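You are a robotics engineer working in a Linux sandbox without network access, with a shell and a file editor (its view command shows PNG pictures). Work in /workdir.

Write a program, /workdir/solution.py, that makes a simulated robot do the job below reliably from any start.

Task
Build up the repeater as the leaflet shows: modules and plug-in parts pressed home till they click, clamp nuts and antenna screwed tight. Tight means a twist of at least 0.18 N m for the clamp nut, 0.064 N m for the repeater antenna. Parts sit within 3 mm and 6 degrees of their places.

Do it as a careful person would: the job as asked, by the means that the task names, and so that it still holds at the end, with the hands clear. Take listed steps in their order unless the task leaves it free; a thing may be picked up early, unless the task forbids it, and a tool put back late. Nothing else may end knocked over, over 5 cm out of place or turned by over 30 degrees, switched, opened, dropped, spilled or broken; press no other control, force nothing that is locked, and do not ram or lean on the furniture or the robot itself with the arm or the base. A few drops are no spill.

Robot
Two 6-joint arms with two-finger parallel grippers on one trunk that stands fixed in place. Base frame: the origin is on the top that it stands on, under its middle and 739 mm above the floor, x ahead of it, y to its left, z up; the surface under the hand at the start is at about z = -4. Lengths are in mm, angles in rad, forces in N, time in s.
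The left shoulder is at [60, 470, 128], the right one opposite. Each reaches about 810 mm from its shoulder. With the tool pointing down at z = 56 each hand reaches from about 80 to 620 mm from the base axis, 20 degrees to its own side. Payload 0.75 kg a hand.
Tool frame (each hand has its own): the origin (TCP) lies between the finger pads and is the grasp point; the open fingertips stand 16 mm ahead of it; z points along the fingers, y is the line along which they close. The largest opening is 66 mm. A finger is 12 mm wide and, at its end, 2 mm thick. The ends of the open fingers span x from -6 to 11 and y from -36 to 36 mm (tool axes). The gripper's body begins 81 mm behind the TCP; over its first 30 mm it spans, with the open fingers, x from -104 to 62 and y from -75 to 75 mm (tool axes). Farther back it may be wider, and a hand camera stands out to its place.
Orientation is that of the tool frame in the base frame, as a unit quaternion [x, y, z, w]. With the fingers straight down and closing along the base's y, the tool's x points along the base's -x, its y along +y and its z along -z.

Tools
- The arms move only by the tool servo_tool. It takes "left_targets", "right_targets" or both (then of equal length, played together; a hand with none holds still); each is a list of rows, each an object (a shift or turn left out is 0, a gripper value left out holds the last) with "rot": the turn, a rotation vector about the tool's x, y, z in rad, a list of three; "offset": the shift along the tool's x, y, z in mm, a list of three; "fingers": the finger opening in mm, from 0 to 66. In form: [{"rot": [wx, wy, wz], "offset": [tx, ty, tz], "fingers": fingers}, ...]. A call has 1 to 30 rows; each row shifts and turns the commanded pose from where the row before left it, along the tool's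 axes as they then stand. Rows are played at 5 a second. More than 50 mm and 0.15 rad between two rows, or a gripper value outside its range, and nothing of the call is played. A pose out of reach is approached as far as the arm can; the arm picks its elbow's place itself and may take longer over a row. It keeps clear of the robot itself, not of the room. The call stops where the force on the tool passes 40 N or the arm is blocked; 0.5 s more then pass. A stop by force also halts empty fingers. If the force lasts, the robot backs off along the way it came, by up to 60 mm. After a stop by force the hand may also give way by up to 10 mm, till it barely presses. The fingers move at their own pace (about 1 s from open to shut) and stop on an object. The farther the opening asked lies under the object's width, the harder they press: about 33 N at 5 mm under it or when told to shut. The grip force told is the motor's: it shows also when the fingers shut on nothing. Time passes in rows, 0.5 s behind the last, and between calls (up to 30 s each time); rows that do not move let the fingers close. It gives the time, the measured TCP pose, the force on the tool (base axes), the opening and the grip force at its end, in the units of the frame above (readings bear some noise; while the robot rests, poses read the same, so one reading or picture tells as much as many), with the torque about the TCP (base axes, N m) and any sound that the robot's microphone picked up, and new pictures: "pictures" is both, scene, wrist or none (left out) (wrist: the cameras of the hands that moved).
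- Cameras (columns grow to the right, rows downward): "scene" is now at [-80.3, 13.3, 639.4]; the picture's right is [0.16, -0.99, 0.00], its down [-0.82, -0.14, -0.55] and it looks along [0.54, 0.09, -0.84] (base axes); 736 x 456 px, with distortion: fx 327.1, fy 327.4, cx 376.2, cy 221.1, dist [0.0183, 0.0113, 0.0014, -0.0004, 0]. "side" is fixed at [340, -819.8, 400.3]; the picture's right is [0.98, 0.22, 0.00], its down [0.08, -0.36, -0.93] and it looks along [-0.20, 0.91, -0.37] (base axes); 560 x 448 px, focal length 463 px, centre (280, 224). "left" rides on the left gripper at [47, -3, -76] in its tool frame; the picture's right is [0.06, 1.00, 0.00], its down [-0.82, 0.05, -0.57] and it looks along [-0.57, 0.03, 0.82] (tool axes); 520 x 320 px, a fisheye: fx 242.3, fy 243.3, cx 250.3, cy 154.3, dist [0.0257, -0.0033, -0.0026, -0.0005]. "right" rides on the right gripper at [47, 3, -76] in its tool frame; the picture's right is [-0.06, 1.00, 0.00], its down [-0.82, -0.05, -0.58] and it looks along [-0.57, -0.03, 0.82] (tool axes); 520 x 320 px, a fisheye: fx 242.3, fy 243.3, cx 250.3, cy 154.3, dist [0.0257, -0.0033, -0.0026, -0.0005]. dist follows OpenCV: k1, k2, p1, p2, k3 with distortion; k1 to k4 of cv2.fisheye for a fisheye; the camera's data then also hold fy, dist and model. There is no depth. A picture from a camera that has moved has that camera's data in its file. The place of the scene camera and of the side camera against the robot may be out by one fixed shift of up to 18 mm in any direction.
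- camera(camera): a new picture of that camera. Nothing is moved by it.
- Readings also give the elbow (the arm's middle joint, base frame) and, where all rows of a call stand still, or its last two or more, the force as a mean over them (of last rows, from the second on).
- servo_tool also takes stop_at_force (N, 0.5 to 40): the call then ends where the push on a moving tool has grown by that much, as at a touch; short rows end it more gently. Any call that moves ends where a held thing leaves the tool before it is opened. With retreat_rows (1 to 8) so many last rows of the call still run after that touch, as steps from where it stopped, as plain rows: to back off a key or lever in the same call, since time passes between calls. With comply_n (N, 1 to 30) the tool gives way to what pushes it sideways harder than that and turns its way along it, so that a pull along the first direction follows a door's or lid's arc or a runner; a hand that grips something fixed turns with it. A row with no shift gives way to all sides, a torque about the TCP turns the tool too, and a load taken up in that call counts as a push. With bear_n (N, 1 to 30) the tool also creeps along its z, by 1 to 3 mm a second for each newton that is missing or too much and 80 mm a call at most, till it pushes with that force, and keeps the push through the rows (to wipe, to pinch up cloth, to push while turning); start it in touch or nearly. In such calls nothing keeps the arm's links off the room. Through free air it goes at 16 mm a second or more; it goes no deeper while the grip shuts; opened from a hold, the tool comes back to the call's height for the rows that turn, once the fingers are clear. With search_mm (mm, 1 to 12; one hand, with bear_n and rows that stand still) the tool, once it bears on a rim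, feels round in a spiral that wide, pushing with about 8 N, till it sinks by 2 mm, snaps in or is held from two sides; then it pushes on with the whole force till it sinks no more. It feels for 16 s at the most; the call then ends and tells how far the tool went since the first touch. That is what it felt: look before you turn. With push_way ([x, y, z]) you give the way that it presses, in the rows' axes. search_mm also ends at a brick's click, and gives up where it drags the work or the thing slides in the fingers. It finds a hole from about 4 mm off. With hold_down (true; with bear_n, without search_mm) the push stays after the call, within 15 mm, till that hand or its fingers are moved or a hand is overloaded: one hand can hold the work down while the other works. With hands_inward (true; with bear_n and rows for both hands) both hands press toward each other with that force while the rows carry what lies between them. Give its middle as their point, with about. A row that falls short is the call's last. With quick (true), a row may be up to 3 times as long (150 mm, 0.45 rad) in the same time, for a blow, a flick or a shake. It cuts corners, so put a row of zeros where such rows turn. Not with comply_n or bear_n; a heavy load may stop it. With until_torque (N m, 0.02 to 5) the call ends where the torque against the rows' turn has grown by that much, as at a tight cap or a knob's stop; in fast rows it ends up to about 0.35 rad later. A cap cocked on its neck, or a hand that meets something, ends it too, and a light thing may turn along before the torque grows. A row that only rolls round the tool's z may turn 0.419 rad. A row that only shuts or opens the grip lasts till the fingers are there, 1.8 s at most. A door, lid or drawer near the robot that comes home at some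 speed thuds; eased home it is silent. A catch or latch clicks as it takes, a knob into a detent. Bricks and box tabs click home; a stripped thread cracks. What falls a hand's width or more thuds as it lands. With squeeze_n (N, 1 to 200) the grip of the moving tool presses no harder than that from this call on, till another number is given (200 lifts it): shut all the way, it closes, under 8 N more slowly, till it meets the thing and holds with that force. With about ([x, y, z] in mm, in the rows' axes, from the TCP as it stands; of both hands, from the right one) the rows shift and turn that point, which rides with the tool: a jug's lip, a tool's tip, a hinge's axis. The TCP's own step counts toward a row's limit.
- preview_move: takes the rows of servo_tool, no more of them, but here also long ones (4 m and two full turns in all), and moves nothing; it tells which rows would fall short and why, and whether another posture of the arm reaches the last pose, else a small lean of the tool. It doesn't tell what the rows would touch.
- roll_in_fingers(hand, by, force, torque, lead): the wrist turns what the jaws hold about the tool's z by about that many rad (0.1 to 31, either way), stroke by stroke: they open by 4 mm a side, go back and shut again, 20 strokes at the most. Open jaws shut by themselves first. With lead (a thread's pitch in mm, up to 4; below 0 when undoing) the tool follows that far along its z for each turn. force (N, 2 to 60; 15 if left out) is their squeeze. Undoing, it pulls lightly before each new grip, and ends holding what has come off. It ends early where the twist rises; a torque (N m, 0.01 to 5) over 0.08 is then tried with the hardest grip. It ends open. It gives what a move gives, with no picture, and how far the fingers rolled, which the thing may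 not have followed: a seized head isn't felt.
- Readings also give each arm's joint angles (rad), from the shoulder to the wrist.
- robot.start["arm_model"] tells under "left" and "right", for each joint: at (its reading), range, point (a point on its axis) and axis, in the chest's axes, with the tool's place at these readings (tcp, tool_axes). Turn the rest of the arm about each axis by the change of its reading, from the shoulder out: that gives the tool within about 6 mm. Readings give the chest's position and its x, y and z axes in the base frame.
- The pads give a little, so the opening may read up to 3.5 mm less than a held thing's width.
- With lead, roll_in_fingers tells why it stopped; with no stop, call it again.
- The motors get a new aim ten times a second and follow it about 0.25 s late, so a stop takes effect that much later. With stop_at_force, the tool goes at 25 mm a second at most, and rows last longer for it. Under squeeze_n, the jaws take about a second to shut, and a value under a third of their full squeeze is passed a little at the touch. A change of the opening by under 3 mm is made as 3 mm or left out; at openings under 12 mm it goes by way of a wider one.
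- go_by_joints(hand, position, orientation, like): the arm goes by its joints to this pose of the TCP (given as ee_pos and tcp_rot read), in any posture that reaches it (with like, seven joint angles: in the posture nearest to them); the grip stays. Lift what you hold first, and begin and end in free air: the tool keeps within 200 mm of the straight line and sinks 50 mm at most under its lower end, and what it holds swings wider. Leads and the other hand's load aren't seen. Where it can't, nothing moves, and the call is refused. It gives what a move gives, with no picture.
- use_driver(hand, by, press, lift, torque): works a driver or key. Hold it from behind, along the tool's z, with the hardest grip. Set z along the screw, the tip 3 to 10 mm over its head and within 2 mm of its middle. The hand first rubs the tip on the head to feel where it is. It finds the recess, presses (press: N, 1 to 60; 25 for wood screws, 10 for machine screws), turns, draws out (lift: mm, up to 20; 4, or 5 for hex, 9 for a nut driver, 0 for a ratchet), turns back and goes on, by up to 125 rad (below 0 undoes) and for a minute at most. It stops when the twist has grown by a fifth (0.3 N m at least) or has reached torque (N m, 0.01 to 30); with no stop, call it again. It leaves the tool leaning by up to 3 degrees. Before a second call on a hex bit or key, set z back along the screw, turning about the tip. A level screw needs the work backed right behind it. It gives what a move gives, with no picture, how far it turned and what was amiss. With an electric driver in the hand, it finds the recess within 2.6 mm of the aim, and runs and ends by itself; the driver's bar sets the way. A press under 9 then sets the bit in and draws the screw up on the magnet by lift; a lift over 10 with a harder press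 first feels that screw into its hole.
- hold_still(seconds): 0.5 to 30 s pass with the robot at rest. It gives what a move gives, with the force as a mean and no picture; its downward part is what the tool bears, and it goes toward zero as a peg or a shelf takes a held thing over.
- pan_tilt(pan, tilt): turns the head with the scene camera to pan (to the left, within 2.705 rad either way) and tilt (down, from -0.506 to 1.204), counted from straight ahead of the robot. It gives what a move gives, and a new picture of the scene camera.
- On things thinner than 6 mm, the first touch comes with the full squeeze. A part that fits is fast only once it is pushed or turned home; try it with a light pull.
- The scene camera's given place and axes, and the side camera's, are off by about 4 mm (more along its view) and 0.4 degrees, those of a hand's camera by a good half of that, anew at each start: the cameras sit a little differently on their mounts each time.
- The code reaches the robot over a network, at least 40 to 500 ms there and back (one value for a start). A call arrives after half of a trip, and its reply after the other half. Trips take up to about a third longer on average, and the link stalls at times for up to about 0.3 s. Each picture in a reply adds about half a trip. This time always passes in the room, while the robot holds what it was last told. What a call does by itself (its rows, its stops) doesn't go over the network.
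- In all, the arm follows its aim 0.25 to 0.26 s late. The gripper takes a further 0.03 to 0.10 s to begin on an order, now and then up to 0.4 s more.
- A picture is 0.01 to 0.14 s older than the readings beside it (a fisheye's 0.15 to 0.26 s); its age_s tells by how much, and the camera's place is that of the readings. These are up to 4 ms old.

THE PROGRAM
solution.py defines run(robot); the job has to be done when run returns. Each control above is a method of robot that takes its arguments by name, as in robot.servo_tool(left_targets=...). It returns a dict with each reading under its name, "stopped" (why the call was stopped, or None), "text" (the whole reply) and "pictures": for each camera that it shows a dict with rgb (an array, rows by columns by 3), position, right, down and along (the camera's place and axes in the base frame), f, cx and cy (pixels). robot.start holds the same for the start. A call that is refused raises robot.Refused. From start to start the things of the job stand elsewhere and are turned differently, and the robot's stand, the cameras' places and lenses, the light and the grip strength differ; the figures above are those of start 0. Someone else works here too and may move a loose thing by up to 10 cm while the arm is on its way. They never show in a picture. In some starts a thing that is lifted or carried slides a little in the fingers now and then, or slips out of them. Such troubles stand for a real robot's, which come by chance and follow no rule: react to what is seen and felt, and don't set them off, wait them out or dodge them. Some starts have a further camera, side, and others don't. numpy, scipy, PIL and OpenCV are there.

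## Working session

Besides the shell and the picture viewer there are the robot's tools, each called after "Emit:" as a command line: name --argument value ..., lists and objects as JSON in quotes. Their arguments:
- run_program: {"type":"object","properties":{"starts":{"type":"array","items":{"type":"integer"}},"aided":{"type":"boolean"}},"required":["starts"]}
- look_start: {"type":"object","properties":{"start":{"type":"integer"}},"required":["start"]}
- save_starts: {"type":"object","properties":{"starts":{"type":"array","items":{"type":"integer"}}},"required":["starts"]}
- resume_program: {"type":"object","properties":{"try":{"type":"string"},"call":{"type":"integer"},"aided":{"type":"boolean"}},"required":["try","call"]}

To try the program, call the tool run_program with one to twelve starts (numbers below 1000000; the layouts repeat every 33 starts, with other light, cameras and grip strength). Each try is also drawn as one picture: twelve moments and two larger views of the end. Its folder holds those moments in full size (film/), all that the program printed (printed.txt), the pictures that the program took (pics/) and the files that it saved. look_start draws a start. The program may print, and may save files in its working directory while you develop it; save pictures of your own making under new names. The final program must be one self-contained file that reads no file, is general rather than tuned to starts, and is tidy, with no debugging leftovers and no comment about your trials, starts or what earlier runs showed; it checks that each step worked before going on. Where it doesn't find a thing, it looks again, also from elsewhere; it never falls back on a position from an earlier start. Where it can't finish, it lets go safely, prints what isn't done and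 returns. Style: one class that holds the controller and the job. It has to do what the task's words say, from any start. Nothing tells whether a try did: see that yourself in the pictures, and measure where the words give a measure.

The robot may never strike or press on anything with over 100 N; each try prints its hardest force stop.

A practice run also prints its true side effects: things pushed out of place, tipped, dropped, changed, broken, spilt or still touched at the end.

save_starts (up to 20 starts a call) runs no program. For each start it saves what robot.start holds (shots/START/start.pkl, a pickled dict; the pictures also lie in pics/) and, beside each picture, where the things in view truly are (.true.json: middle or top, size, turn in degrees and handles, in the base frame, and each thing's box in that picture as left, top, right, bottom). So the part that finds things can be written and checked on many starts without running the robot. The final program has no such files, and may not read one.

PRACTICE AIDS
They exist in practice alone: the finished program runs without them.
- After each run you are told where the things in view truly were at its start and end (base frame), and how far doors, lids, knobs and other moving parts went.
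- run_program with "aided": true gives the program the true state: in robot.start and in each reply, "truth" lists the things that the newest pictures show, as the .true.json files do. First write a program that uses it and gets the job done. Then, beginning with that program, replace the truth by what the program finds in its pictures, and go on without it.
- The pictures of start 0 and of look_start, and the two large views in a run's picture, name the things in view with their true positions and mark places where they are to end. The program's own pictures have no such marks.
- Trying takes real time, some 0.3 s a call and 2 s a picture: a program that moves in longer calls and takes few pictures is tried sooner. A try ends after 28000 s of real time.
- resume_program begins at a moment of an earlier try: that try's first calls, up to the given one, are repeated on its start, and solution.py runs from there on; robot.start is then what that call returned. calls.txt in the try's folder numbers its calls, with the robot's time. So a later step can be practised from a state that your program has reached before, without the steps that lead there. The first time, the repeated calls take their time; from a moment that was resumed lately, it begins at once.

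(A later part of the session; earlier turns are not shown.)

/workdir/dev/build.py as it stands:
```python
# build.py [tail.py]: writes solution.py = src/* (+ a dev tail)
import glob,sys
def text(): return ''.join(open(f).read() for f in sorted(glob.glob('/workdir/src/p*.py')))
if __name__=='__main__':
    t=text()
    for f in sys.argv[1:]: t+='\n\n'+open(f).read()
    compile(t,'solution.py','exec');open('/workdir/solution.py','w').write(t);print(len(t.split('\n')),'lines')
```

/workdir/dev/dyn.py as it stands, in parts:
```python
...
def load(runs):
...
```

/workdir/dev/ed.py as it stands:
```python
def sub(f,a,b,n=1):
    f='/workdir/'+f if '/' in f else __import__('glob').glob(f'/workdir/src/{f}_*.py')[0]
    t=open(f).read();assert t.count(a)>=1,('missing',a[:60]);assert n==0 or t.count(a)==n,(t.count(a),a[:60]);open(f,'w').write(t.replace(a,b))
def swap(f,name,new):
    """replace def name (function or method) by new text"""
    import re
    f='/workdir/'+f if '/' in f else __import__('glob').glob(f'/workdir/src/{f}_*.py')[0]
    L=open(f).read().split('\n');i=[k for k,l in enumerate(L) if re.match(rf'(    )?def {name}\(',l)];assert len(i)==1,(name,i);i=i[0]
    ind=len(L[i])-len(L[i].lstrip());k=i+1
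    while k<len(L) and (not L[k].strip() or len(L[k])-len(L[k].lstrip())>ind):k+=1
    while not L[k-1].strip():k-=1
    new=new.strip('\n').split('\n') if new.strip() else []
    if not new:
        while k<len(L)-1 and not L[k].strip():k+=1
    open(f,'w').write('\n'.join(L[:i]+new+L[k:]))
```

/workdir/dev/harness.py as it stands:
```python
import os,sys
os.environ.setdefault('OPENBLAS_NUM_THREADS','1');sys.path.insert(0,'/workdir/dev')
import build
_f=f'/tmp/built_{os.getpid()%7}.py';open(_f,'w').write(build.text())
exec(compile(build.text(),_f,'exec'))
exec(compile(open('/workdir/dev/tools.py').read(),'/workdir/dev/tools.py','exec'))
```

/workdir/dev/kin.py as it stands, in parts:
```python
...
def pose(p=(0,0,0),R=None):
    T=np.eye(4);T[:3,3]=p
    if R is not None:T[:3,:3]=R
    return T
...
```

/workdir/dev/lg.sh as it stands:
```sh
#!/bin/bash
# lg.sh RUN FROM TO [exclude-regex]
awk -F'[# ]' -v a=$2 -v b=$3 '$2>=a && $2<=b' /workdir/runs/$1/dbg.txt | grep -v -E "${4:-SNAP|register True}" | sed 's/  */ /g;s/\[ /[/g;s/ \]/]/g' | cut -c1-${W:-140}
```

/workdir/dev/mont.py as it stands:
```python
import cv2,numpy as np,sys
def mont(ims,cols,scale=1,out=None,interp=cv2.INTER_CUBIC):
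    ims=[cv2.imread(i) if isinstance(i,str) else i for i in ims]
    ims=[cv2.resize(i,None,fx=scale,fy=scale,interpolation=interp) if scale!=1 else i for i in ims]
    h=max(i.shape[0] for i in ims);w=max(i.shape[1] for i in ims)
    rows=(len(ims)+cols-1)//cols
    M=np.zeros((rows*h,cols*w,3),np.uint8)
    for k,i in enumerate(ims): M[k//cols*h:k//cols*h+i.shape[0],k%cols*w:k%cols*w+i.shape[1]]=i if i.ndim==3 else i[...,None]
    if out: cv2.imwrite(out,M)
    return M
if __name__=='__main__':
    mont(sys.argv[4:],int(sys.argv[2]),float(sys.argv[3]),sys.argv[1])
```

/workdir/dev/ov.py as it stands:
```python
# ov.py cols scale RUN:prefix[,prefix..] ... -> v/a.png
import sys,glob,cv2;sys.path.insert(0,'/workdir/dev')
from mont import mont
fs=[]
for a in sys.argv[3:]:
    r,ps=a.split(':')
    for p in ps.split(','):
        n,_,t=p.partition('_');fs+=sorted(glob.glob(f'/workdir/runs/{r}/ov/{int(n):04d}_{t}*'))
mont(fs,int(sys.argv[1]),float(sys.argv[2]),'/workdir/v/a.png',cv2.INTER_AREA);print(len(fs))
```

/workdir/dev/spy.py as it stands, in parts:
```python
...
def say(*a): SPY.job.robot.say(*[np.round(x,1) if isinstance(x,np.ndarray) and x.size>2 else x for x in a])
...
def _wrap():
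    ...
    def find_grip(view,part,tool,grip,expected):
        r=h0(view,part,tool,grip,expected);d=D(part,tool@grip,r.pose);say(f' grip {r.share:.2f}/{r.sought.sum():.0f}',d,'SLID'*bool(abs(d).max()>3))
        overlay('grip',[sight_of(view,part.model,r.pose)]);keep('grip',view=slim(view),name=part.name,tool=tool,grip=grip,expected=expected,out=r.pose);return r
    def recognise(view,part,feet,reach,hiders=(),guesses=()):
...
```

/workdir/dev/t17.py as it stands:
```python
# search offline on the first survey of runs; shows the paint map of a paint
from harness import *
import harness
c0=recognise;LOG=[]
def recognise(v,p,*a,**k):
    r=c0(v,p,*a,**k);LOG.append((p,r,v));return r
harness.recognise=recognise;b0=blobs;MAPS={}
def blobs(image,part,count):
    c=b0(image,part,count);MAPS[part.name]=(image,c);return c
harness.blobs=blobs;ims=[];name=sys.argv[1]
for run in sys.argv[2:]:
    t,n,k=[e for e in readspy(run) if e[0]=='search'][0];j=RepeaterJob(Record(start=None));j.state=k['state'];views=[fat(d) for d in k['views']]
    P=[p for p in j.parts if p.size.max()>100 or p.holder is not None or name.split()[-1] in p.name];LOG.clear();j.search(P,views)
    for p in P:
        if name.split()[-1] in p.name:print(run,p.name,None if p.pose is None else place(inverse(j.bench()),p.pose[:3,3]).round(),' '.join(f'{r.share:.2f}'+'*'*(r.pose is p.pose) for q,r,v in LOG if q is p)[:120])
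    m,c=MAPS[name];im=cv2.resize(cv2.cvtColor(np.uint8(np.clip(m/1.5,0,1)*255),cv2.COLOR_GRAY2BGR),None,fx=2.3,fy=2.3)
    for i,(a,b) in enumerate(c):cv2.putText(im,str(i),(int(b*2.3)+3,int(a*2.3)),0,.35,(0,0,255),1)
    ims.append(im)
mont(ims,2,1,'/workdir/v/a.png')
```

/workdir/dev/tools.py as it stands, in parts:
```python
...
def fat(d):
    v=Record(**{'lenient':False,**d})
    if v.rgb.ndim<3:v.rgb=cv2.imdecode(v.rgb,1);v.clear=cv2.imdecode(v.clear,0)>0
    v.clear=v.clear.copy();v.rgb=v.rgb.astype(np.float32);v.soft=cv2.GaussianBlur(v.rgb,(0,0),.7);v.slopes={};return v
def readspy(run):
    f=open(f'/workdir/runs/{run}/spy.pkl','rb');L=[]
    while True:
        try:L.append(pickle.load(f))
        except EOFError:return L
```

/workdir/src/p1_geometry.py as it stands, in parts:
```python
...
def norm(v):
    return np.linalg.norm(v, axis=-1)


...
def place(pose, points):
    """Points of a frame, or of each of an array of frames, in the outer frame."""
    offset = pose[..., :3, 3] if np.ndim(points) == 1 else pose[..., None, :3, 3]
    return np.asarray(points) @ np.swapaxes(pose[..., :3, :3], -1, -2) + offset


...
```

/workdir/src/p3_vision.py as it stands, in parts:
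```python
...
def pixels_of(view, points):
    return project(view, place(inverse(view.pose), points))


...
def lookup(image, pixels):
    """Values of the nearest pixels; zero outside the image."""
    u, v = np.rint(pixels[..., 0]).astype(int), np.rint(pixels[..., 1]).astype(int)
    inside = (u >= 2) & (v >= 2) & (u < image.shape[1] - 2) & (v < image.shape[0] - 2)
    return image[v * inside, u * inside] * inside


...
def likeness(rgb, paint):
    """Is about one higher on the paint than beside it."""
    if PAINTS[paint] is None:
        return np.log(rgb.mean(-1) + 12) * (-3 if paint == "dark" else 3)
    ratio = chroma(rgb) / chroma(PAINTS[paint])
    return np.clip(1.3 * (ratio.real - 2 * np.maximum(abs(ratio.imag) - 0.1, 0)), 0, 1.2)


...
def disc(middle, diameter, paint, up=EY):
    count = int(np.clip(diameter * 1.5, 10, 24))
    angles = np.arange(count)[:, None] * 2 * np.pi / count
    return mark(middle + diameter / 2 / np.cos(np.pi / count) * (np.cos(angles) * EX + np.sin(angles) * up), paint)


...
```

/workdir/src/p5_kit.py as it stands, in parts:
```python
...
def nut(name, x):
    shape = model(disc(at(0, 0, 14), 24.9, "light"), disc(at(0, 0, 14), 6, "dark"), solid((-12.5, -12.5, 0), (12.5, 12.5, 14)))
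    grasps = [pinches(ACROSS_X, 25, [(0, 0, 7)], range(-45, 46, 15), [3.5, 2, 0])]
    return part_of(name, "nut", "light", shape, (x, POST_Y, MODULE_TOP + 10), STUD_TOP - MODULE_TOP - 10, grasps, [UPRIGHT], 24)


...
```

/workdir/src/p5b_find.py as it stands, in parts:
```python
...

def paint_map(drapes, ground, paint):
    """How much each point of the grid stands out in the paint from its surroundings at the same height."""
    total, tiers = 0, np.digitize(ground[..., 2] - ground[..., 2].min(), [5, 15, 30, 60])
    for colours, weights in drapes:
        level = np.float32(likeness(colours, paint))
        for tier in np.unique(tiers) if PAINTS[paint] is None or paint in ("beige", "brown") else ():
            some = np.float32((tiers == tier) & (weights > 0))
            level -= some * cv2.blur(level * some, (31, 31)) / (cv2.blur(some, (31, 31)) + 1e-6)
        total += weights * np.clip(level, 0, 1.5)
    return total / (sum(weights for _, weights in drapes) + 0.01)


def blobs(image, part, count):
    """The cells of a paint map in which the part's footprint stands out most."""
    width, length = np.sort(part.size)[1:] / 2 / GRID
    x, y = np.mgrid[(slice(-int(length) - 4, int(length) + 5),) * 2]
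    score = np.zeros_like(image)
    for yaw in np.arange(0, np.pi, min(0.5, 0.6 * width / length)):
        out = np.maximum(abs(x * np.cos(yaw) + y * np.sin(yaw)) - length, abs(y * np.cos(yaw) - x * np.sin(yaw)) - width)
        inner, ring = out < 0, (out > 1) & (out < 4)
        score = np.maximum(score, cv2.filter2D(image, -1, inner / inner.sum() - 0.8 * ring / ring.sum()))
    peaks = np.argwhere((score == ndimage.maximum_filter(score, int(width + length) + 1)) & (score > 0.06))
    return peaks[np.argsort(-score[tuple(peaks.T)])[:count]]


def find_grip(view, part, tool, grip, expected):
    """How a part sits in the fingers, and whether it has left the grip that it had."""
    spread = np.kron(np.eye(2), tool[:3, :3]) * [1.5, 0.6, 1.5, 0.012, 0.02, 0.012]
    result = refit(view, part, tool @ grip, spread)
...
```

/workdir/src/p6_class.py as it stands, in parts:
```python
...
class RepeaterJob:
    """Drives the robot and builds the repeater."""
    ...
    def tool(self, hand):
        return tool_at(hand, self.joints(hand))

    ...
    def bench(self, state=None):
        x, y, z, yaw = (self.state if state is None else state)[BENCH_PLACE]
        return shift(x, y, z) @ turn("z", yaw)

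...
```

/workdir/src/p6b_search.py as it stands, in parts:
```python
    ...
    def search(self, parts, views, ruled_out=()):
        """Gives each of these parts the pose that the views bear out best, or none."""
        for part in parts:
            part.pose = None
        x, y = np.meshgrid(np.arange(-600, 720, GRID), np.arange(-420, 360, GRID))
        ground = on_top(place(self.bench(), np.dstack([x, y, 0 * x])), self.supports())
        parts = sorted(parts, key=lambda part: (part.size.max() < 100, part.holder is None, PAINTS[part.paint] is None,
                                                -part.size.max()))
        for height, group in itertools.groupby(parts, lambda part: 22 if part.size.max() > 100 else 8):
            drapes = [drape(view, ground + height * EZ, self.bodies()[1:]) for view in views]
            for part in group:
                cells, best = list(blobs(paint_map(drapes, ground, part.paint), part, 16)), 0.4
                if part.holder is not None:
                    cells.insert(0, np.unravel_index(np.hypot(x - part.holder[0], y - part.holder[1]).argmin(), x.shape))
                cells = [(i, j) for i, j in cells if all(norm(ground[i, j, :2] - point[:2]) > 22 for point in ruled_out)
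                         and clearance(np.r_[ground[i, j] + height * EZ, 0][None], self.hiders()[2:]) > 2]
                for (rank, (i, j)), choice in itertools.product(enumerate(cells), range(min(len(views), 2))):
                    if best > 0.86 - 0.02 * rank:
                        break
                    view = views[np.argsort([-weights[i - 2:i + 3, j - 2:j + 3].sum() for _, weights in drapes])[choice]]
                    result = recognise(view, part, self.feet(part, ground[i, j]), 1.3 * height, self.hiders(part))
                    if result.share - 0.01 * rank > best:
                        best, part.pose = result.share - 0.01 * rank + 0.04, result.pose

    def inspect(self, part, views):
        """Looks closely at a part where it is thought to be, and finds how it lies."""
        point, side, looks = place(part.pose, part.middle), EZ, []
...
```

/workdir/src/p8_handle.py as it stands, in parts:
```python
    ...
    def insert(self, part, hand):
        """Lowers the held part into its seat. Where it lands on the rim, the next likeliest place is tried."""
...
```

View /workdir/v/a.png

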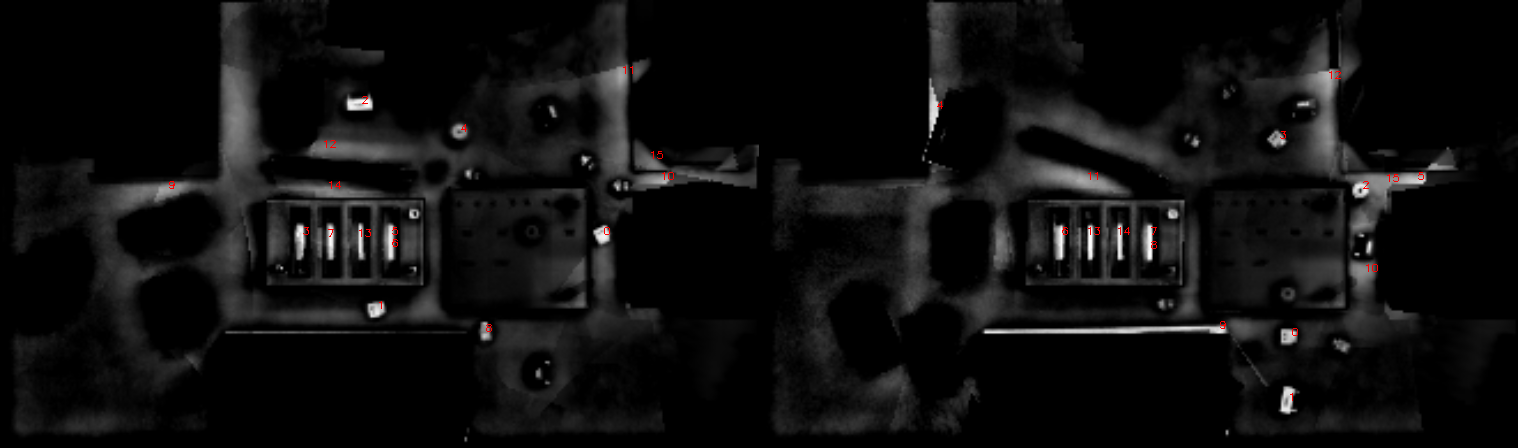

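```bash
cd /workdir && cat > dev/crop.py <<'E'
# crop.py RUN:x,y,z[,k] ... : the k-th search's views around a bench point
from harness import *
ims=[]
for a in sys.argv[1:]:
    run,p=a.split(':');p=list(map(float,p.split(',')));t,n,k=[e for e in readspy(run) if e[0]=='search'][int(p[3]) if len(p)>3 else 0]
    j=RepeaterJob(Record(start=None));j.state=k['state'];P=place(j.bench(),at(*p[:3]));V=[fat(d) for d in k['views']]
    V=sorted([v for v in V if lookup(v.clear,pixels_of(v,P))],key=lambda v:norm(v.pose[:3,3]-P))[:5]
    for v in (V+V[-1:]*5)[:5]:ims.append(cv2.resize(cv2.getRectSubPix(np.uint8(v.rgb[...,::-1]),(60,60),tuple(pixels_of(v,P))),None,fx=3,fy=3,interpolation=cv2.INTER_CUBIC))
mont(ims,10 if len(ims)>10 else 5,1,'/workdir/v/a.png')
E
python dev/crop.py 013_start0:325,-16,28 013_start2:320,91,28
```

```text
(no output)
```

View /workdir/v/a.png

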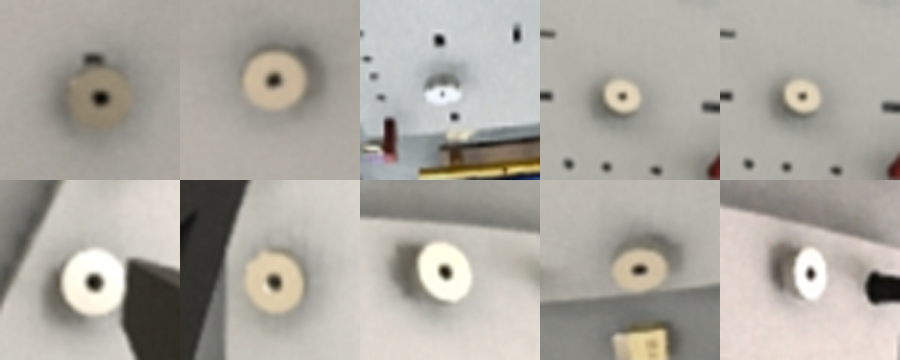

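```bash
cd /workdir && python - <<'E'
import sys;sys.path.insert(0,'dev')
from ed import *
swap('p5b','paint_map','''
def paint_map(drapes, ground, paint):
    """How much each point of the grid stands out in the paint from its surroundings at the same height."""
    total, tiers = 0, np.rint(ground[..., 2] - ground[..., 2].min())
    gain = np.where((tiers == TRAY_AT[2]) & (paint == "light"), 4, 1)
    plain = PAINTS[paint] is None or paint in ("beige", "brown")
    for colours, weights in drapes:
        level = np.float32(likeness(colours, paint))
        for tier, limit in itertools.product(np.unique(tiers), (np.inf, 1, 0.5) if plain else ()):
            some = np.float32((tiers == tier) & (weights > 0) & (abs(level) < limit))
            level -= (tiers == tier) * cv2.blur(level * some, (31, 31)) / (cv2.blur(some, (31, 31)) + 1e-4)
        total += weights * np.clip(gain * level, 0, 1.5)
    return total / (sum(weights for _, weights in drapes) + 0.01)
''')
sub('p5','disc(at(0, 0, 14), 24.9, "light")','disc(at(0, 0, 14), 24.9, "any")')
sub('p6b','''                        best, part.pose = result.share - 0.01 * rank + 0.04, result.pose
''','''                        best, part.pose = result.share - 0.01 * rank + 0.04, result.pose
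                for view in views:
                    view.slopes.clear()
''')
sub('dev/spy.py',"r=h0(view,part,tool,grip,expected);d=D(part,tool@grip,r.pose);say(f' grip {r.share:.2f}/{r.sought.sum():.0f}',d,'SLID'*bool(abs(d).max()>3))","r,sl=h0(view,part,tool,grip,expected);d=D(part,tool@grip,r.pose);say(f' {\"SLID\" if sl else \"grip\"} {r.share:.2f}/{r.sought.sum():.0f}',d)")
sub('dev/spy.py',"expected=expected,out=r.pose);return r","expected=expected,out=r.pose);return r,sl")
E
python dev/t17.py "right clamp nut" 013_start0 013_start2; python dev/t17.py "black link" 013_start2
```

```text
013_start0 left clamp nut [ 195. -191.   -0.] 0.48 0.37 0.43 0.34 0.50 0.54 0.42 0.48 0.32 0.41 0.12 0.17 0.94*
013_start0 right clamp nut [235. 152.   0.] 0.48 0.37 0.43 0.34 0.50 0.54 0.42 0.48 0.32 0.41 0.12 0.17 0.37 0.39 0.25 0.66* 0.13 0.18 0.31 0.12 0.08 0.17 0.22 0.25
013_start2 left clamp nut [442. -88.   0.] 0.41 0.43 0.69 0.26 0.46 0.56 0.55 0.53 0.32 0.09 0.94*
013_start2 right clamp nut [-302. -230.   -1.] 0.41 0.43 0.69* 0.26 0.46 0.56 0.55 0.53 0.32 0.09 0.29 0.35 0.21 0.36 0.36 0.61
013_start2 orange link [ 342. -228.    6.] 0.72 0.81*
013_start2 white link [326. 276.   6.] 0.81* 0.35
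013_start2 black link [-503. -129.    6.] 0.37 0.47 0.57 0.35 0.47 0.56 0.39 0.49 0.49 0.51 0.78*
```

```bash
cd /workdir && cp v/a.png v/b.png && python dev/t17.py "right clamp nut" 013_start2 >/dev/null && python -c "
import cv2,numpy as np
a,b=cv2.imread('v/a.png'),cv2.imread('v/b.png');cv2.imwrite('v/a.png',np.hstack([a[:,:760],b[:,:760]]))"
python - <<'E'
import json,glob,numpy as np
# range of small parts in the bench frame, via the key's pose
R={}
for s in range(33):
    T={}
    for f in glob.glob(f'/workdir/shots/{s}/pics/000_*.true.json'):
        for t in json.load(open(f))['things']:T[(t['name'],tuple(np.round(t['centre'])))]=t
    k=[t for t in T.values() if 'key' in t['name']]
    if not k:print('no key',s);continue
    k=k[0];a=np.radians(k['yaw']);M=np.array([[np.cos(a),np.sin(a)],[-np.sin(a),np.cos(a)]])
    for t in T.values():R.setdefault(t['name'].split()[-1],[]).append(M@(np.array(t['centre'][:2])-k['centre'][:2])+(390,-70))
for k,v in R.items():v=np.array(v);print(k,len(v),v.min(0).round(),v.max(0).round())
E
```

```text
bar 33 [ -77. -179.] [  40. -107.]
module 132 [-522. -266.] [-27. 229.]
plug 99 [ -58. -292.] [478. 320.]
crystal 132 [-116. -301.] [480. 300.]
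fuse 66 [ -94. -320.] [478. 255.]
key 33 [390. -70.] [390. -70.]
knob 33 [  38. -193.] [476. 188.]
```

View /workdir/v/a.png

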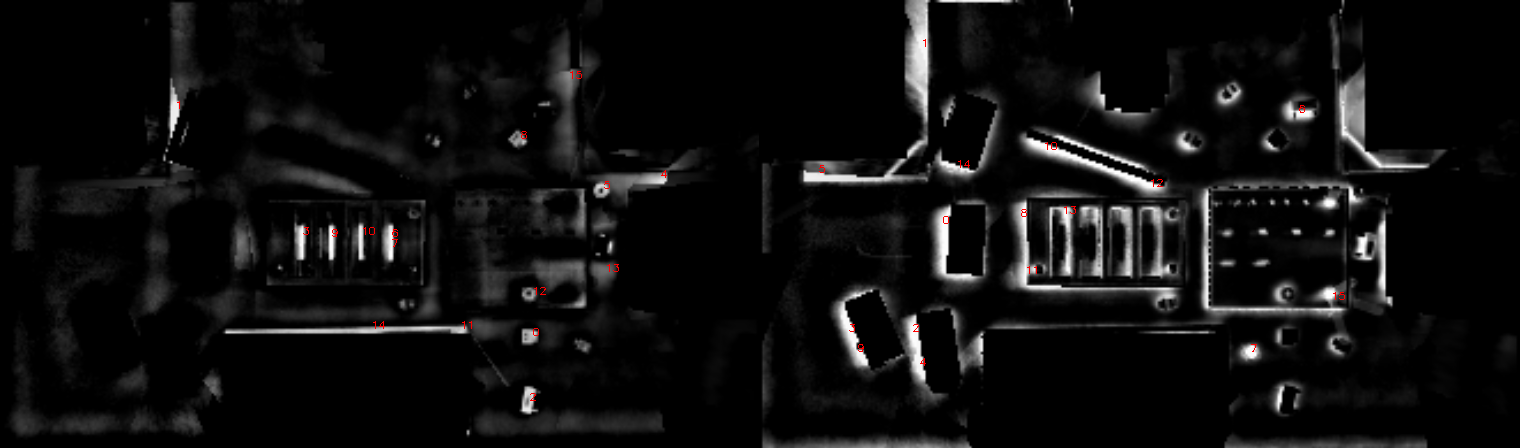

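```bash
cd /workdir && python - <<'E'
import sys;sys.path.insert(0,'dev')
from ed import *
swap('p5b','blobs','''
def blobs(image, part, count):
    """The cells of a paint map in which the part's footprint stands out most; longer streaks don't count."""
    width, length = np.sort(part.size)[1:] / 2 / GRID
    x, y = np.mgrid[(slice(-int(length) - 4, int(length) + 5),) * 2]
    yaws = np.arange(0, np.pi, min(0.2, 0.6 * width / length))[:, None, None]
    along, across = abs(x * np.cos(yaws) + y * np.sin(yaws)), abs(y * np.cos(yaws) - x * np.sin(yaws))
    image = image - np.max([cv2.morphologyEx(image, cv2.MORPH_OPEN, np.uint8(line))
                            for line in (along < length + 3.5) & (across < 0.5)], 0)
    score = np.zeros_like(image)
    for out in np.maximum(along - length, across - width):
        inner, ring = out < 0, (out > 1) & (out < 4)
        score = np.maximum(score, cv2.filter2D(image, -1, inner / inner.sum() - 0.8 * ring / ring.sum()))
    peaks = np.argwhere((score == ndimage.maximum_filter(score, int(width + length) + 1)) & (score > 0.06))
    return peaks[np.argsort(-score[tuple(peaks.T)])[:count]]
''')
sub('p6b','if best > 0.86 - 0.02 * rank:','if best > 0.84 - 0.005 * rank:')
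sub('p6b','result.share - 0.01 * rank','result.share - 0.005 * rank',2)
E
python dev/t17.py "right clamp nut" 013_start0 013_start2; python dev/t17.py "black link" 013_start2 013_start0
```

```text
013_start0 left clamp nut [ 195. -191.   -0.] 0.48 0.37 0.43 0.34 0.41 0.51 0.94*
013_start0 right clamp nut [323. -21.  18.] 0.48 0.37 0.43 0.34 0.41 0.51 0.31 0.67 0.37 0.39 0.13 0.19 0.47 0.45 0.22 0.25 0.43 0.07 0.47 0.28 0.15 0.92*
013_start2 left clamp nut [316.  88.  18.] 0.41 0.43 0.38 0.58 0.36 0.61 0.94*
013_start2 right clamp nut [442. -88.   0.] 0.41 0.43 0.38 0.58 0.36 0.61 0.94*
013_start2 orange link [ 342. -228.    6.] 0.72 0.81*
013_start2 white link [326. 276.   6.] 0.81*
013_start2 black link [447.   5.   6.] 0.29 0.38 0.55 0.40 0.84*
013_start0 orange link [ 348. -223.    6.] 0.83*
013_start0 white link [  23. -238.    0.] 0.84*
013_start0 black link [344. 226.   6.] 0.88*
```

Emit:
run_program --starts '[99,100,101,102,107,108]' --aided true

```text
start 99: the program ran to its end; ended at 537 s after 197 calls; force stops 0; side effects: none; picture: runs/017_start99/film.png
truly, at the start (base frame, mm): clamp bar middle [161.0, 145.0, 8.0], turned -85.0 degrees; power module middle [397.0, 431.0, 7.0], turned -105.0 degrees; receiver module middle [53.0, 224.0, 7.0], turned -87.0 degrees; control module middle [349.0, 658.0, 7.0], turned -66.0 degrees; transmitter module middle [250.0, 441.0, 7.0], turned 163.0 degrees; orange link plug middle [68.0, -215.0, -3.0], turned -21.0 degrees; white link plug middle [44.0, 114.0, -3.0], turned 87.0 degrees; black link plug middle [518.0, -196.0, -3.0], turned -178.0 degrees; purple channel crystal middle [196.0, -341.0, -3.0], turned 0.0 degrees; teal channel crystal middle [156.0, -282.0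, -3.0], turned 41.0 degrees; pink channel crystal middle [445.0, -99.0, -3.0], turned 82.0 degrees; brown channel crystal middle [174.0, -83.0, -3.0], turned 15.0 degrees; blade fuse middle [404.0, 89.0, -4.0], turned 170.0 degrees; blade fuse middle [280.0, -305.0, -4.0], turned -114.0 degrees; plan key middle [222.0, -251.0, 22.0], turned -89.0 degrees; squelch knob middle [161.0, -22.0, 0.0], turned -41.0 degrees
truly, at the end (base frame, mm): clamp bar middle [196.0, 126.0, -4.0], turned -85.0 degrees; power module middle [286.0, 218.0, 33.0], turned -89.0 degrees; receiver module middle [287.0, 167.0, 34.0], turned -89.0 degrees; control module middle [287.0, 115.0, 39.0], turned -89.0 degrees; transmitter module middle [288.0, 63.0, 34.0], turned -89.0 degrees; orange link plug middle [68.0, -215.0, -3.0], turned -21.0 degrees; white link plug middle [44.0, 114.0, -3.0], turned 87.0 degrees; black link plug middle [518.0, -196.0, -3.0], turned -178.0 degrees; purple channel crystal middle [196.0, -341.0, -3.0], turned 0.0 degrees; teal channel crystal middle [156.0, -282.0, -3.0], turned 41.0 degrees; pink channel crystal middle [445.0, -99.0, -3.0], turned 82.0 degrees; brown channel crystal middle [174.0, -83.0, -3.0], turned 15.0 degrees; blade fuse middle [404.0, 89.0, -4.0], turned 170.0 degrees; blade fuse middle [280.0, -305.0, -4.0], turned -114.0 degrees; plan key middle [222.0, -251.0, 22.0], turned -89.0 degrees; squelch knob middle [161.0, -22.0, 0.0], turned -41.0 degrees
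#188 clamp bar in row 10 (left hand): the held thing left the 
#192 clamp bar no grasp leads to its place
#194 clamp bar no grasp leads to its place
GAVE UP clamp bar

start 100: the program ran to its end; ended at 553 s after 168 calls; force stops 0; side effects: none; picture: runs/017_start100/film.png
truly, at the start (base frame, mm): clamp bar middle [186.0, 216.0, 17.0], turned -72.0 degrees; power module middle [382.0, 532.0, 16.0], turned -4.0 degrees; receiver module middle [100.0, 240.0, 16.0], turned -174.0 degrees; control module middle [142.0, 660.0, 16.0], turned 168.0 degrees; transmitter module middle [209.0, 478.0, 16.0], turned -170.0 degrees; orange link plug middle [95.0, -58.0, 6.0], turned 165.0 degrees; white link plug middle [366.0, -245.0, 6.0], turned -155.0 degrees; black link plug middle [429.0, -244.0, 6.0], turned -148.0 degrees; purple channel crystal middle [199.0, 34.0, 5.0], turned 49.0 degrees; teal channel crystal middle [531.0, -47.0, 5.0], turned -37.0 degrees; pink channel crystal middle [449.0, 66.0, 5.0], turned 61.0 degrees; brown channel crystal middle [47.0, 93.0, 5.0], turned -49.0 degrees; blade fuse middle [478.0, -64.0, 4.0], turned 118.0 degrees; blade fuse middle [202.0, -55.0, 4.0], turned -26.0 degrees; plan key middle [284.0, -192.0, 31.0], turned -85.0 degrees; squelch knob middle [528.0, -105.0, 9.0], turned -96.0 degrees
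truly, at the end (base frame, mm): clamp bar middle [186.0, 216.0, 17.0], turned -72.0 degrees; power module middle [312.0, 280.0, 42.0], turned -85.0 degrees; receiver module middle [317.0, 229.0, 42.0], turned -85.0 degrees; control module middle [321.0, 177.0, 47.0], turned -85.0 degrees; transmitter module middle [209.0, 478.0, 16.0], turned -170.0 degrees; orange link plug middle [95.0, -58.0, 6.0], turned 165.0 degrees; white link plug middle [366.0, -245.0, 6.0], turned -155.0 degrees; black link plug middle [429.0, -244.0, 6.0], turned -148.0 degrees; purple channel crystal middle [199.0, 34.0, 5.0], turned 49.0 degrees; teal channel crystal middle [531.0, -47.0, 5.0], turned -37.0 degrees; pink channel crystal middle [449.0, 66.0, 5.0], turned 61.0 degrees; brown channel crystal middle [47.0, 93.0, 5.0], turned -49.0 degrees; blade fuse middle [478.0, -64.0, 4.0], turned 118.0 degrees; blade fuse middle [202.0, -55.0, 4.0], turned -26.0 degrees; plan key middle [284.0, -192.0, 31.0], turned -85.0 degrees; squelch knob middle [528.0, -105.0, 9.0], turned -96.0 degrees
#142 transmitter module the fingers did not close on it
#154 transmitter module the fingers did not close on it
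#166 transmitter module the fingers did not close on it
GAVE UP transmitter module

start 101: the program ran to its end; ended at 475 s after 137 calls; force stops 0; side effects: none; picture: runs/017_start101/film.png
truly, at the start (base frame, mm): clamp bar middle [138.0, 65.0, 10.0], turned -69.0 degrees; power module middle [460.0, 347.0, 9.0], turned 83.0 degrees; receiver module middle [277.0, 296.0, 9.0], turned 93.0 degrees; control module middle [430.0, 463.0, 9.0], turned -112.0 degrees; transmitter module middle [90.0, 288.0, 9.0], turned -71.0 degrees; orange link plug middle [58.0, -295.0, -1.0], turned -95.0 degrees; white link plug middle [564.0, -263.0, -1.0], turned -170.0 degrees; black link plug middle [299.0, -399.0, -1.0], turned 11.0 degrees; purple channel crystal middle [392.0, -54.0, -2.0], turned -9.0 degrees; teal channel crystal middle [110.0, -98.0, -2.0], turned -150.0 degrees; pink channel crystal middle [471.0, -353.0, -2.0], turned 29.0 degrees; brown channel crystal middle [26.0, -169.0, -2.0], turned -37.0 degrees; blade fuse middle [112.0, -249.0, -3.0], turned -135.0 degrees; blade fuse middle [454.0, -263.0, -3.0], turned -178.0 degrees; plan key middle [222.0, -339.0, 24.0], turned -89.0 degrees; squelch knob middle [478.0, -198.0, 2.0], turned -59.0 degrees
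truly, at the end (base frame, mm): clamp bar middle [138.0, 65.0, 10.0], turned -69.0 degrees; power module middle [283.0, 131.0, 36.0], turned -89.0 degrees; receiver module middle [287.0, 79.0, 47.0], turned -89.0 degrees; control module middle [430.0, 463.0, 9.0], turned -112.0 degrees; transmitter module middle [90.0, 288.0, 9.0], turned -71.0 degrees; orange link plug middle [58.0, -295.0, -1.0], turned -95.0 degrees; white link plug middle [564.0, -263.0, -1.0], turned -170.0 degrees; black link plug middle [299.0, -399.0, -1.0], turned 11.0 degrees; purple channel crystal middle [392.0, -54.0, -2.0], turned -9.0 degrees; teal channel crystal middle [110.0, -98.0, -2.0], turned -150.0 degrees; pink channel crystal middle [471.0, -353.0, -2.0], turned 29.0 degrees; brown channel crystal middle [26.0, -169.0, -2.0], turned -37.0 degrees; blade fuse middle [112.0, -249.0, -3.0], turned -135.0 degrees; blade fuse middle [454.0, -263.0, -3.0], turned -178.0 degrees; plan key middle [222.0, -339.0, 24.0], turned -89.0 degrees; squelch knob middle [478.0, -198.0, 2.0], turned -59.0 degrees
#115 receiver module it does not stand in its seat
#123 receiver module  in row 6 (left hand): the held thing left the 
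#134 receiver module it does not click
GAVE UP receiver module

start 102: the program ran to its end; ended at 2039 s after 900 calls; force stops 0; side effects: none; picture: runs/017_start102/film.png
truly, at the start (base frame, mm): clamp bar middle [198.0, 48.0, 9.0], turned -99.0 degrees; power module middle [450.0, 425.0, 8.0], turned 76.0 degrees; receiver module middle [242.0, 276.0, 8.0], turned -147.0 degrees; control module middle [264.0, 432.0, 8.0], turned -109.0 degrees; transmitter module middle [425.0, 286.0, 8.0], turned -59.0 degrees; orange link plug middle [321.0, -224.0, 15.0], turned -87.0 degrees; white link plug middle [185.0, -259.0, -2.0], turned 29.0 degrees; black link plug middle [192.0, -139.0, -2.0], turned -176.0 degrees; purple channel crystal middle [631.0, -196.0, -2.0], turned -91.0 degrees; teal channel crystal middle [251.0, -247.0, -2.0], turned 151.0 degrees; pink channel crystal middle [283.0, -388.0, -2.0], turned 138.0 degrees; brown channel crystal middle [550.0, -189.0, -2.0], turned 159.0 degrees; blade fuse middle [252.0, -317.0, -3.0], turned 91.0 degrees; blade fuse middle [500.0, -52.0, -3.0], turned 175.0 degrees; plan key middle [328.0, -343.0, 23.0], turned -87.0 degrees; squelch knob middle [463.0, -384.0, 1.0], turned -60.0 degrees
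truly, at the end (base frame, mm): clamp bar middle [423.0, 52.0, 69.0], turned 93.0 degrees; power module middle [373.0, 127.0, 34.0], turned -87.0 degrees; receiver module middle [376.0, 76.0, 34.0], turned -87.0 degrees; control module middle [378.0, 24.0, 39.0], turned -87.0 degrees; transmitter module middle [381.0, -28.0, 34.0], turned -87.0 degrees; orange link plug middle [327.0, 99.0, 69.0], turned -87.0 degrees; white link plug middle [329.0, 47.0, 70.0], turned 93.0 degrees; black link plug middle [332.0, -5.0, 70.0], turned 93.0 degrees; purple channel crystal middle [360.0, 75.0, 72.0], turned 93.0 degrees; teal channel crystal middle [390.0, 76.0, 72.0], turned 93.0 degrees; pink channel crystal middle [283.0, -388.0, -2.0], turned 138.0 degrees; brown channel crystal middle [395.0, -28.0, 73.0], turned 93.0 degrees; blade fuse middle [387.0, 129.0, 70.0], turned 93.0 degrees; blade fuse middle [357.0, 127.0, 70.0], turned 93.0 degrees; plan key middle [361.0, 14.0, 82.0], turned -87.0 degrees; squelch knob middle [392.0, 24.0, 73.0], turned -102.0 degrees
#728 pink crystal it is not where it was
#733 pink crystal it is not where it was
#738 pink crystal it is not where it was
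GAVE UP pink crystal
#806 plan key it does not stand in its seat
#812 plan key it is not where it was
#815 plan key it is not where it was
GAVE UP plan key

start 107: the program ran to its end; ended at 2196 s after 819 calls; force stops 0; side effects: none; picture: runs/017_start107/film.png
truly, at the start (base frame, mm): clamp bar middle [220.0, 192.0, 15.0], turned -89.0 degrees; power module middle [405.0, 482.0, 28.0], turned -81.0 degrees; receiver module middle [76.0, 301.0, 14.0], turned 79.0 degrees; control module middle [277.0, 615.0, 14.0], turned -53.0 degrees; transmitter module middle [389.0, 355.0, 14.0], turned 99.0 degrees; orange link plug middle [572.0, -132.0, 4.0], turned 126.0 degrees; white link plug middle [448.0, -324.0, 4.0], turned 179.0 degrees; black link plug middle [109.0, -135.0, 4.0], turned -135.0 degrees; purple channel crystal middle [188.0, -240.0, 3.0], turned 149.0 degrees; teal channel crystal middle [98.0, 50.0, 3.0], turned 1.0 degrees; pink channel crystal middle [212.0, -78.0, 3.0], turned -114.0 degrees; brown channel crystal middle [136.0, -292.0, 3.0], turned -43.0 degrees; blade fuse middle [176.0, 24.0, 2.0], turned 6.0 degrees; blade fuse middle [450.0, 11.0, 2.0], turned 129.0 degrees; plan key middle [295.0, -271.0, 29.0], turned -86.0 degrees; squelch knob middle [238.0, -33.0, 7.0], turned -174.0 degrees
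truly, at the end (base frame, mm): clamp bar middle [386.0, 125.0, 75.0], turned 94.0 degrees; power module middle [335.0, 201.0, 40.0], turned -86.0 degrees; receiver module middle [339.0, 149.0, 40.0], turned -86.0 degrees; control module middle [342.0, 97.0, 45.0], turned -86.0 degrees; transmitter module middle [346.0, 45.0, 40.0], turned -86.0 degrees; orange link plug middle [289.0, 172.0, 75.0], turned 94.0 degrees; white link plug middle [292.0, 120.0, 75.0], turned 93.0 degrees; black link plug middle [296.0, 68.0, 75.0], turned 95.0 degrees; purple channel crystal middle [323.0, 148.0, 78.0], turned 93.0 degrees; teal channel crystal middle [353.0, 150.0, 78.0], turned 94.0 degrees; pink channel crystal middle [336.0, 44.0, 75.0], turned 93.0 degrees; brown channel crystal middle [360.0, 46.0, 78.0], turned 93.0 degrees; blade fuse middle [319.0, 200.0, 76.0], turned -86.0 degrees; blade fuse middle [450.0, 11.0, 2.0], turned 129.0 degrees; plan key middle [326.0, 96.0, 83.0], turned 94.0 degrees; squelch knob middle [356.0, 98.0, 79.0], turned 42.0 degrees
#303 right clamp nut it does not stand in its seat
#325 right clamp nut it does not stand in its seat
#332 right clamp nut  in row 5 (left hand): the held thing left the 
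GAVE UP right clamp nut
#443 rear fuse no grasp leads to its place
#447 rear fuse no grasp leads to its place
#451 rear fuse no grasp leads to its place
GAVE UP rear fuse
#629 pink crystal  in row 3 (left hand): the held thing left the 
#657 pink crystal it does not click
#666 pink crystal the fingers did not close on it
GAVE UP pink crystal

start 108: the program ran to its end; ended at 2033 s after 834 calls; force stops 1, the hardest at 46 N; side effects: none; picture: runs/017_start108/film.png
truly, at the start (base frame, mm): clamp bar middle [239.0, 106.0, 10.0], turned -94.0 degrees; power module middle [251.0, 333.0, 9.0], turned 61.0 degrees; receiver module middle [437.0, 247.0, 23.0], turned -98.0 degrees; control module middle [272.0, 496.0, 9.0], turned 28.0 degrees; transmitter module middle [474.0, 384.0, 9.0], turned 51.0 degrees; orange link plug middle [109.0, -328.0, -1.0], turned 127.0 degrees; white link plug middle [126.0, -117.0, -1.0], turned -65.0 degrees; black link plug middle [202.0, -104.0, -1.0], turned 68.0 degrees; purple channel crystal middle [213.0, -285.0, -2.0], turned 68.0 degrees; teal channel crystal middle [255.0, -409.0, -2.0], turned -47.0 degrees; pink channel crystal middle [539.0, -450.0, -2.0], turned -39.0 degrees; brown channel crystal middle [657.0, -238.0, -2.0], turned 51.0 degrees; blade fuse middle [573.0, -390.0, -3.0], turned -155.0 degrees; blade fuse middle [44.0, -97.0, -3.0], turned 174.0 degrees; plan key middle [281.0, -346.0, 24.0], turned -93.0 degrees; squelch knob middle [213.0, -236.0, 2.0], turned 55.0 degrees
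truly, at the end (base frame, mm): clamp bar middle [419.0, 28.0, 69.0], turned -93.0 degrees; power module middle [378.0, 108.0, 35.0], turned -93.0 degrees; receiver module middle [375.0, 56.0, 35.0], turned -93.0 degrees; control module middle [373.0, 4.0, 40.0], turned -93.0 degrees; transmitter module middle [370.0, -48.0, 35.0], turned -93.0 degrees; orange link plug middle [329.0, 84.0, 70.0], turned 88.0 degrees; white link plug middle [326.0, 32.0, 70.0], turned 87.0 degrees; black link plug middle [323.0, -19.0, 70.0], turned 87.0 degrees; purple channel crystal middle [359.0, 57.0, 73.0], turned 89.0 degrees; teal channel crystal middle [389.0, 55.0, 73.0], turned 87.0 degrees; pink channel crystal middle [354.0, -47.0, 73.0], turned 87.0 degrees; brown channel crystal middle [384.0, -49.0, 73.0], turned 87.0 degrees; blade fuse middle [362.0, 108.0, 71.0], turned 88.0 degrees; blade fuse middle [392.0, 108.0, 71.0], turned 87.0 degrees; plan key middle [356.0, 5.0, 78.0], turned -93.0 degrees; squelch knob middle [387.0, 3.0, 74.0], turned 156.0 degrees
#122 control module imit at 46 N (the readings are from after the s
```

```bash
cd /workdir; awk 'NR%5==2' /tmp/mem.log | tr '\n' ';'; echo; dev/lg.sh 017_start99 175 197; echo; dev/lg.sh 017_start100 130 156
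```

```text
01:24:56 1292 19 0.58;01:29:57 1120 16 0.49;01:34:57 854 10 0.06;01:39:57 856 10 0.23;01:44:57 862 10 0.04;01:49:57 689 7 0.10;
#175 487 check_seat 0.87/125 [0.1 0.2 -0.1 0.1 0.2 -0.]
#178 494 press left 5 [0.2 0.5 9.9] [-1.9 2.7 4.2]
#179 495 press left 11 [0.7 0.3 9.] [-0.7 0.6 11.3]
#180 497 servo_tool: None | heard: snap
#180 497 press left 17 [-0.3 1. 0.5] [1.1 -1.3 15.4]
#181 498 DONE transmitter module
#181 498 BEGIN clamp bar
#182 502 inspect clamp bar left 0.97 True [-6. -126. 17.] [0. 0. 1.]
#182 502 PLAN clamp bar left w16 c0.0 g0.0 0>0 seat
#183 506 pick 0.96/32 [-0.8 -0.3 0.4 -0. -0. 0.1]
#186 511 fingers 0 -> 15.1 off [-0.3 0.3 1.] moved [0.1 0.2 -0.4]
#187 513 grip 0.87/33 [0.5 -0.6 -0.8 0.1 -0.4 -0.1]
#188 516 servo_tool: stopped in row 10 (left hand): the held thing left the tool; | stopped in row 10 (left hand): the held thing left the t
#188 516 MISHAP stopped in row 10 (left hand): the held thing left the tool; the commanded pose is now the measured one
#191 521 inspect clamp bar left 0.23 True [17. -50. 77.] [-0. -0. 1.]
#191 521 SEARCH clamp bar [13. -92. 5.] 0.97*
#192 525 inspect clamp bar left 0.97 True [13. -91. 4.] [-0. 0. 1.]
#192 525 MISHAP no grasp leads to its place
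#194 527 inspect clamp bar left 0.97 True [13. -91. 4.] [-0. 0. 1.]
#194 527 MISHAP no grasp leads to its place
#194 527 GAVE UP clamp bar

#130 410 press left 17 [0.1 -0.4 5.4] [0.9 -0.7 16.5]
#131 412 servo_tool: None | heard: snap
#131 412 press left 23 [0.4 -0.4 0.6] [4.6 -4.4 29.9]
#132 414 DONE control module
#132 414 BEGIN transmitter module
#133 420 inspect transmitter module left 0.99 False [-286. -85. 16.] [-1. 0. -0.]
#134 425 inspect transmitter module left 0.88 False [-286. -86. 16.] [1. -0. -0.]
#135 428 servo_tool: None | left hand out of reach, approached as far as the arm can: row 10 (row 10: the arm would meet the robot's body; s
#136 430 servo_tool: None | left hand out of reach, approached as far as the arm can: row 1 (row 1: the arm would meet the robot's body; sho
#136 430 inspect transmitter module left 0.98 False [-285. -87. 16.] [-1. -0. -0.]
#137 436 inspect transmitter module left 0.63 True [-285. -85. 15.] [1. -0. -0.]
#137 436 PLAN transmitter module left w60 c5.4 g0.0 -40>50 [-360. 60. 60.]
#139 450 pick 0.97/111 [0.7 0.6 0.1 -0.3 -0. -0.4]
#141 452 servo_tool: None | left hand out of reach, approached as far as the arm can: row 1 (row 1: the arm would meet the robot's body; sho
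#142 455 fingers 0 -> 0.0 off [4.2 -25.8 31.1] moved [-0.2 0.5 -0.4]
#142 455 MISHAP the fingers did not close on it
#145 464 inspect transmitter module left 0.99 False [-285. -85. 17.] [-1. -0. -0.]
#146 470 inspect transmitter module left 0.91 False [-286. -85. 16.] [1. 0. -0.]
#147 474 servo_tool: None | left hand out of reach, approached as far as the arm can: row 12 (row 12: the arm would meet the robot's body; s
#148 476 servo_tool: None | left hand out of reach, approached as far as the arm can: row 2 (row 2: the arm would meet the robot's body; sho
#148 476 inspect transmitter module left 0.98 False [-285. -85. 16.] [-1. 0. -0.]
#149 482 inspect transmitter module left 0.65 True [-285. -85. 16.] [1. -0. -0.]
#149 482 PLAN transmitter module left w60 c5.4 g0.0 -40>50 [-360. 60. 60.]
#151 495 pick 0.95/111 [0.3 0.4 0.3 -0.4 -0. -0.6]
#153 498 servo_tool: None | left hand out of reach, approached as far as the arm can: row 1 (row 1: the arm would meet the robot's body; sho
#154 500 fingers 0 -> 0.0 off [3.9 -25.2 31.6] moved [-0. 1.4 -1.]
#154 500 MISHAP the fingers did not close on it
```

```bash
cd /workdir && dev/lg.sh 017_start101 76 135 | grep -v "grip 0"
```

```text
#76 309 inspect receiver module left 0.99 False [-244. -7. 17.] [-1. -0. -0.]
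#77 315 inspect receiver module left 0.98 True [-243. -6. 16.] [1. 0. -0.]
#77 315 PLAN receiver module left w60 c5.2 g0.0 30>-60 [-300. 100. 60.]
#78 322 pick 0.96/105 [1.5 0.1 -0.4 -0.1 -0.1 0.]
#81 329 fingers 0 -> 59.7 off [0.6 -0.4 0.8] moved [-0.8 -0.6 -0.6]
#88 348 fingers 66 -> 66.1 off [-0.2 -0. 0.1] moved [1.3 -0.1 0.1]
#89 351 PLAN receiver module left w32 c0.6 g0.0 50>-40 seat
#91 361 pick 0.88/157 [-0.2 -0.4 -2.4 0.4 -0.2 -0.]
#94 367 fingers 0 -> 31.9 off [-0. -0.2 0.3] moved [0.3 0.1 -0.2]
#101 388 miss [-0.1 -0. 24.6 0.2 -0.1 -0.1] [1.2 -3. 4.1]
#106 397 miss [0.4 2.3 24. 0.8 -0.1 0.2] [-1.4 -2.6 5.5]
#111 406 miss [0.4 -0. 24.1 -0.3 -0.1 0.1] [1.6 -3.7 4.4]
#114 413 fingers 37 -> 36.9 off [-0. 0.1 0.2] moved [-0.1 -0. -0.]
#115 416 check_seat 0.46/173 [0. 0.1 2.6 -1.4 0.4 -0.2]
#115 416 MISHAP it does not stand in its seat
#117 422 inspect receiver module left 0.94 False [-27. 2. 55.] [-0. -0.2 1.]
#118 428 inspect receiver module left 0.83 True [-27. 2. 56.] [-0. -0.2 1.]
#118 428 PLAN receiver module left w32 c0.0 g0.0 10>0 seat
#119 434 pick 0.89/105 [-0.2 0.5 0.2 0.5 -0.1 -0.2]
#122 440 fingers 0 -> 31.9 off [0.4 -0. 0.1] moved [-0.5 -0.1 -0.6]
#123 442 servo_tool: stopped in row 6 (left hand): the held thing left the tool; | stopped in row 6 (left hand): the held thing left the too
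#123 442 MISHAP stopped in row 6 (left hand): the held thing left the tool; the commanded pose is now the measured one
#126 448 inspect receiver module left 0.65 False [-26. 4. 51.] [-0. -0.1 1.]
#129 456 press left 5 [-1. -0.5 13.5] [0.7 -2.1 10.1]
#130 458 press left 11 [-1. -0.4 13.5] [-2.8 4.8 10.]
#131 460 press left 17 [-1. -0.4 13.5] [0.2 -0.3 20.3]
#132 462 press left 23 [-1. -0.5 13.4] [-1.4 3.2 25.]
#133 464 press left 29 [-0.9 -0.5 13.4] [-6. 11.4 30.7]
#134 465 MISHAP it does not click
#134 465 GAVE UP receiver module
```

```bash
cd /workdir && W=170 dev/lg.sh 017_start101 91 111 "SNAP|fingers"; python dev/ov.py 2 .7 017_start101:91,95,101,111
```

```text
#91 361 pick 0.88/157 [-0.2 -0.4 -2.4 0.4 -0.2 -0.]
#95 370 grip 0.79/138 [-0.2 -1. 1. -0.4 -0. -0.2]
#97 379 register True [0.88, 0.94, 0.74] [40.0, 18.0, 18.0] [-0.2 -0.4 -0.4 -0.1 -0. 0.] [-0.5 -1.1 0.1]
#97 379 grip 0.77/138 [-0.1 -1. 1.1 -0.4 -0.1 -0.1]
#98 382 register True [0.82, 0.94, 0.72] [67.0, 17.0, 50.0] [0.2 -0. 0. -0. 0. -0.] [-0.9 -1.4 0.1]
#98 382 grip 0.78/138 [-0.2 -1. 1.1 -0.4 -0.1 0.]
#101 388 register True [0.78, 0.89, 0.6] [71.0, 10.0, 99.0] [-0.1 -0. -0.2 0. -0. -0.] [-0.9 -1.5 0.]
#101 388 grip 0.79/138 [-0.2 -1. 1. -0.4 -0.1 0.]
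#101 388 miss [-0.1 -0. 24.6 0.2 -0.1 -0.1] [1.2 -3. 4.1]
#106 397 register True [0.8, 0.86, 0.57] [70.0, 8.0, 87.0] [0.1 0.1 -0.2 0. -0. -0.] [-0.9 -1.6 -0.]
#106 397 grip 0.79/137 [-0.2 -0.9 1. 0.2 0. 0.2]
#106 397 miss [0.4 2.3 24. 0.8 -0.1 0.2] [-1.4 -2.6 5.5]
#111 406 register True [0.76, 0.89, 0.57] [71.0, 10.0, 102.0] [-0.2 0. -0.1 0. -0. -0.] [-0.8 -1.6 -0.1]
#111 406 grip 0.81/138 [-0.2 -1.1 1.1 -0.4 0. 0.2]
#111 406 miss [0.4 -0. 24.1 -0.3 -0.1 0.1] [1.6 -3.7 4.4]
4
```

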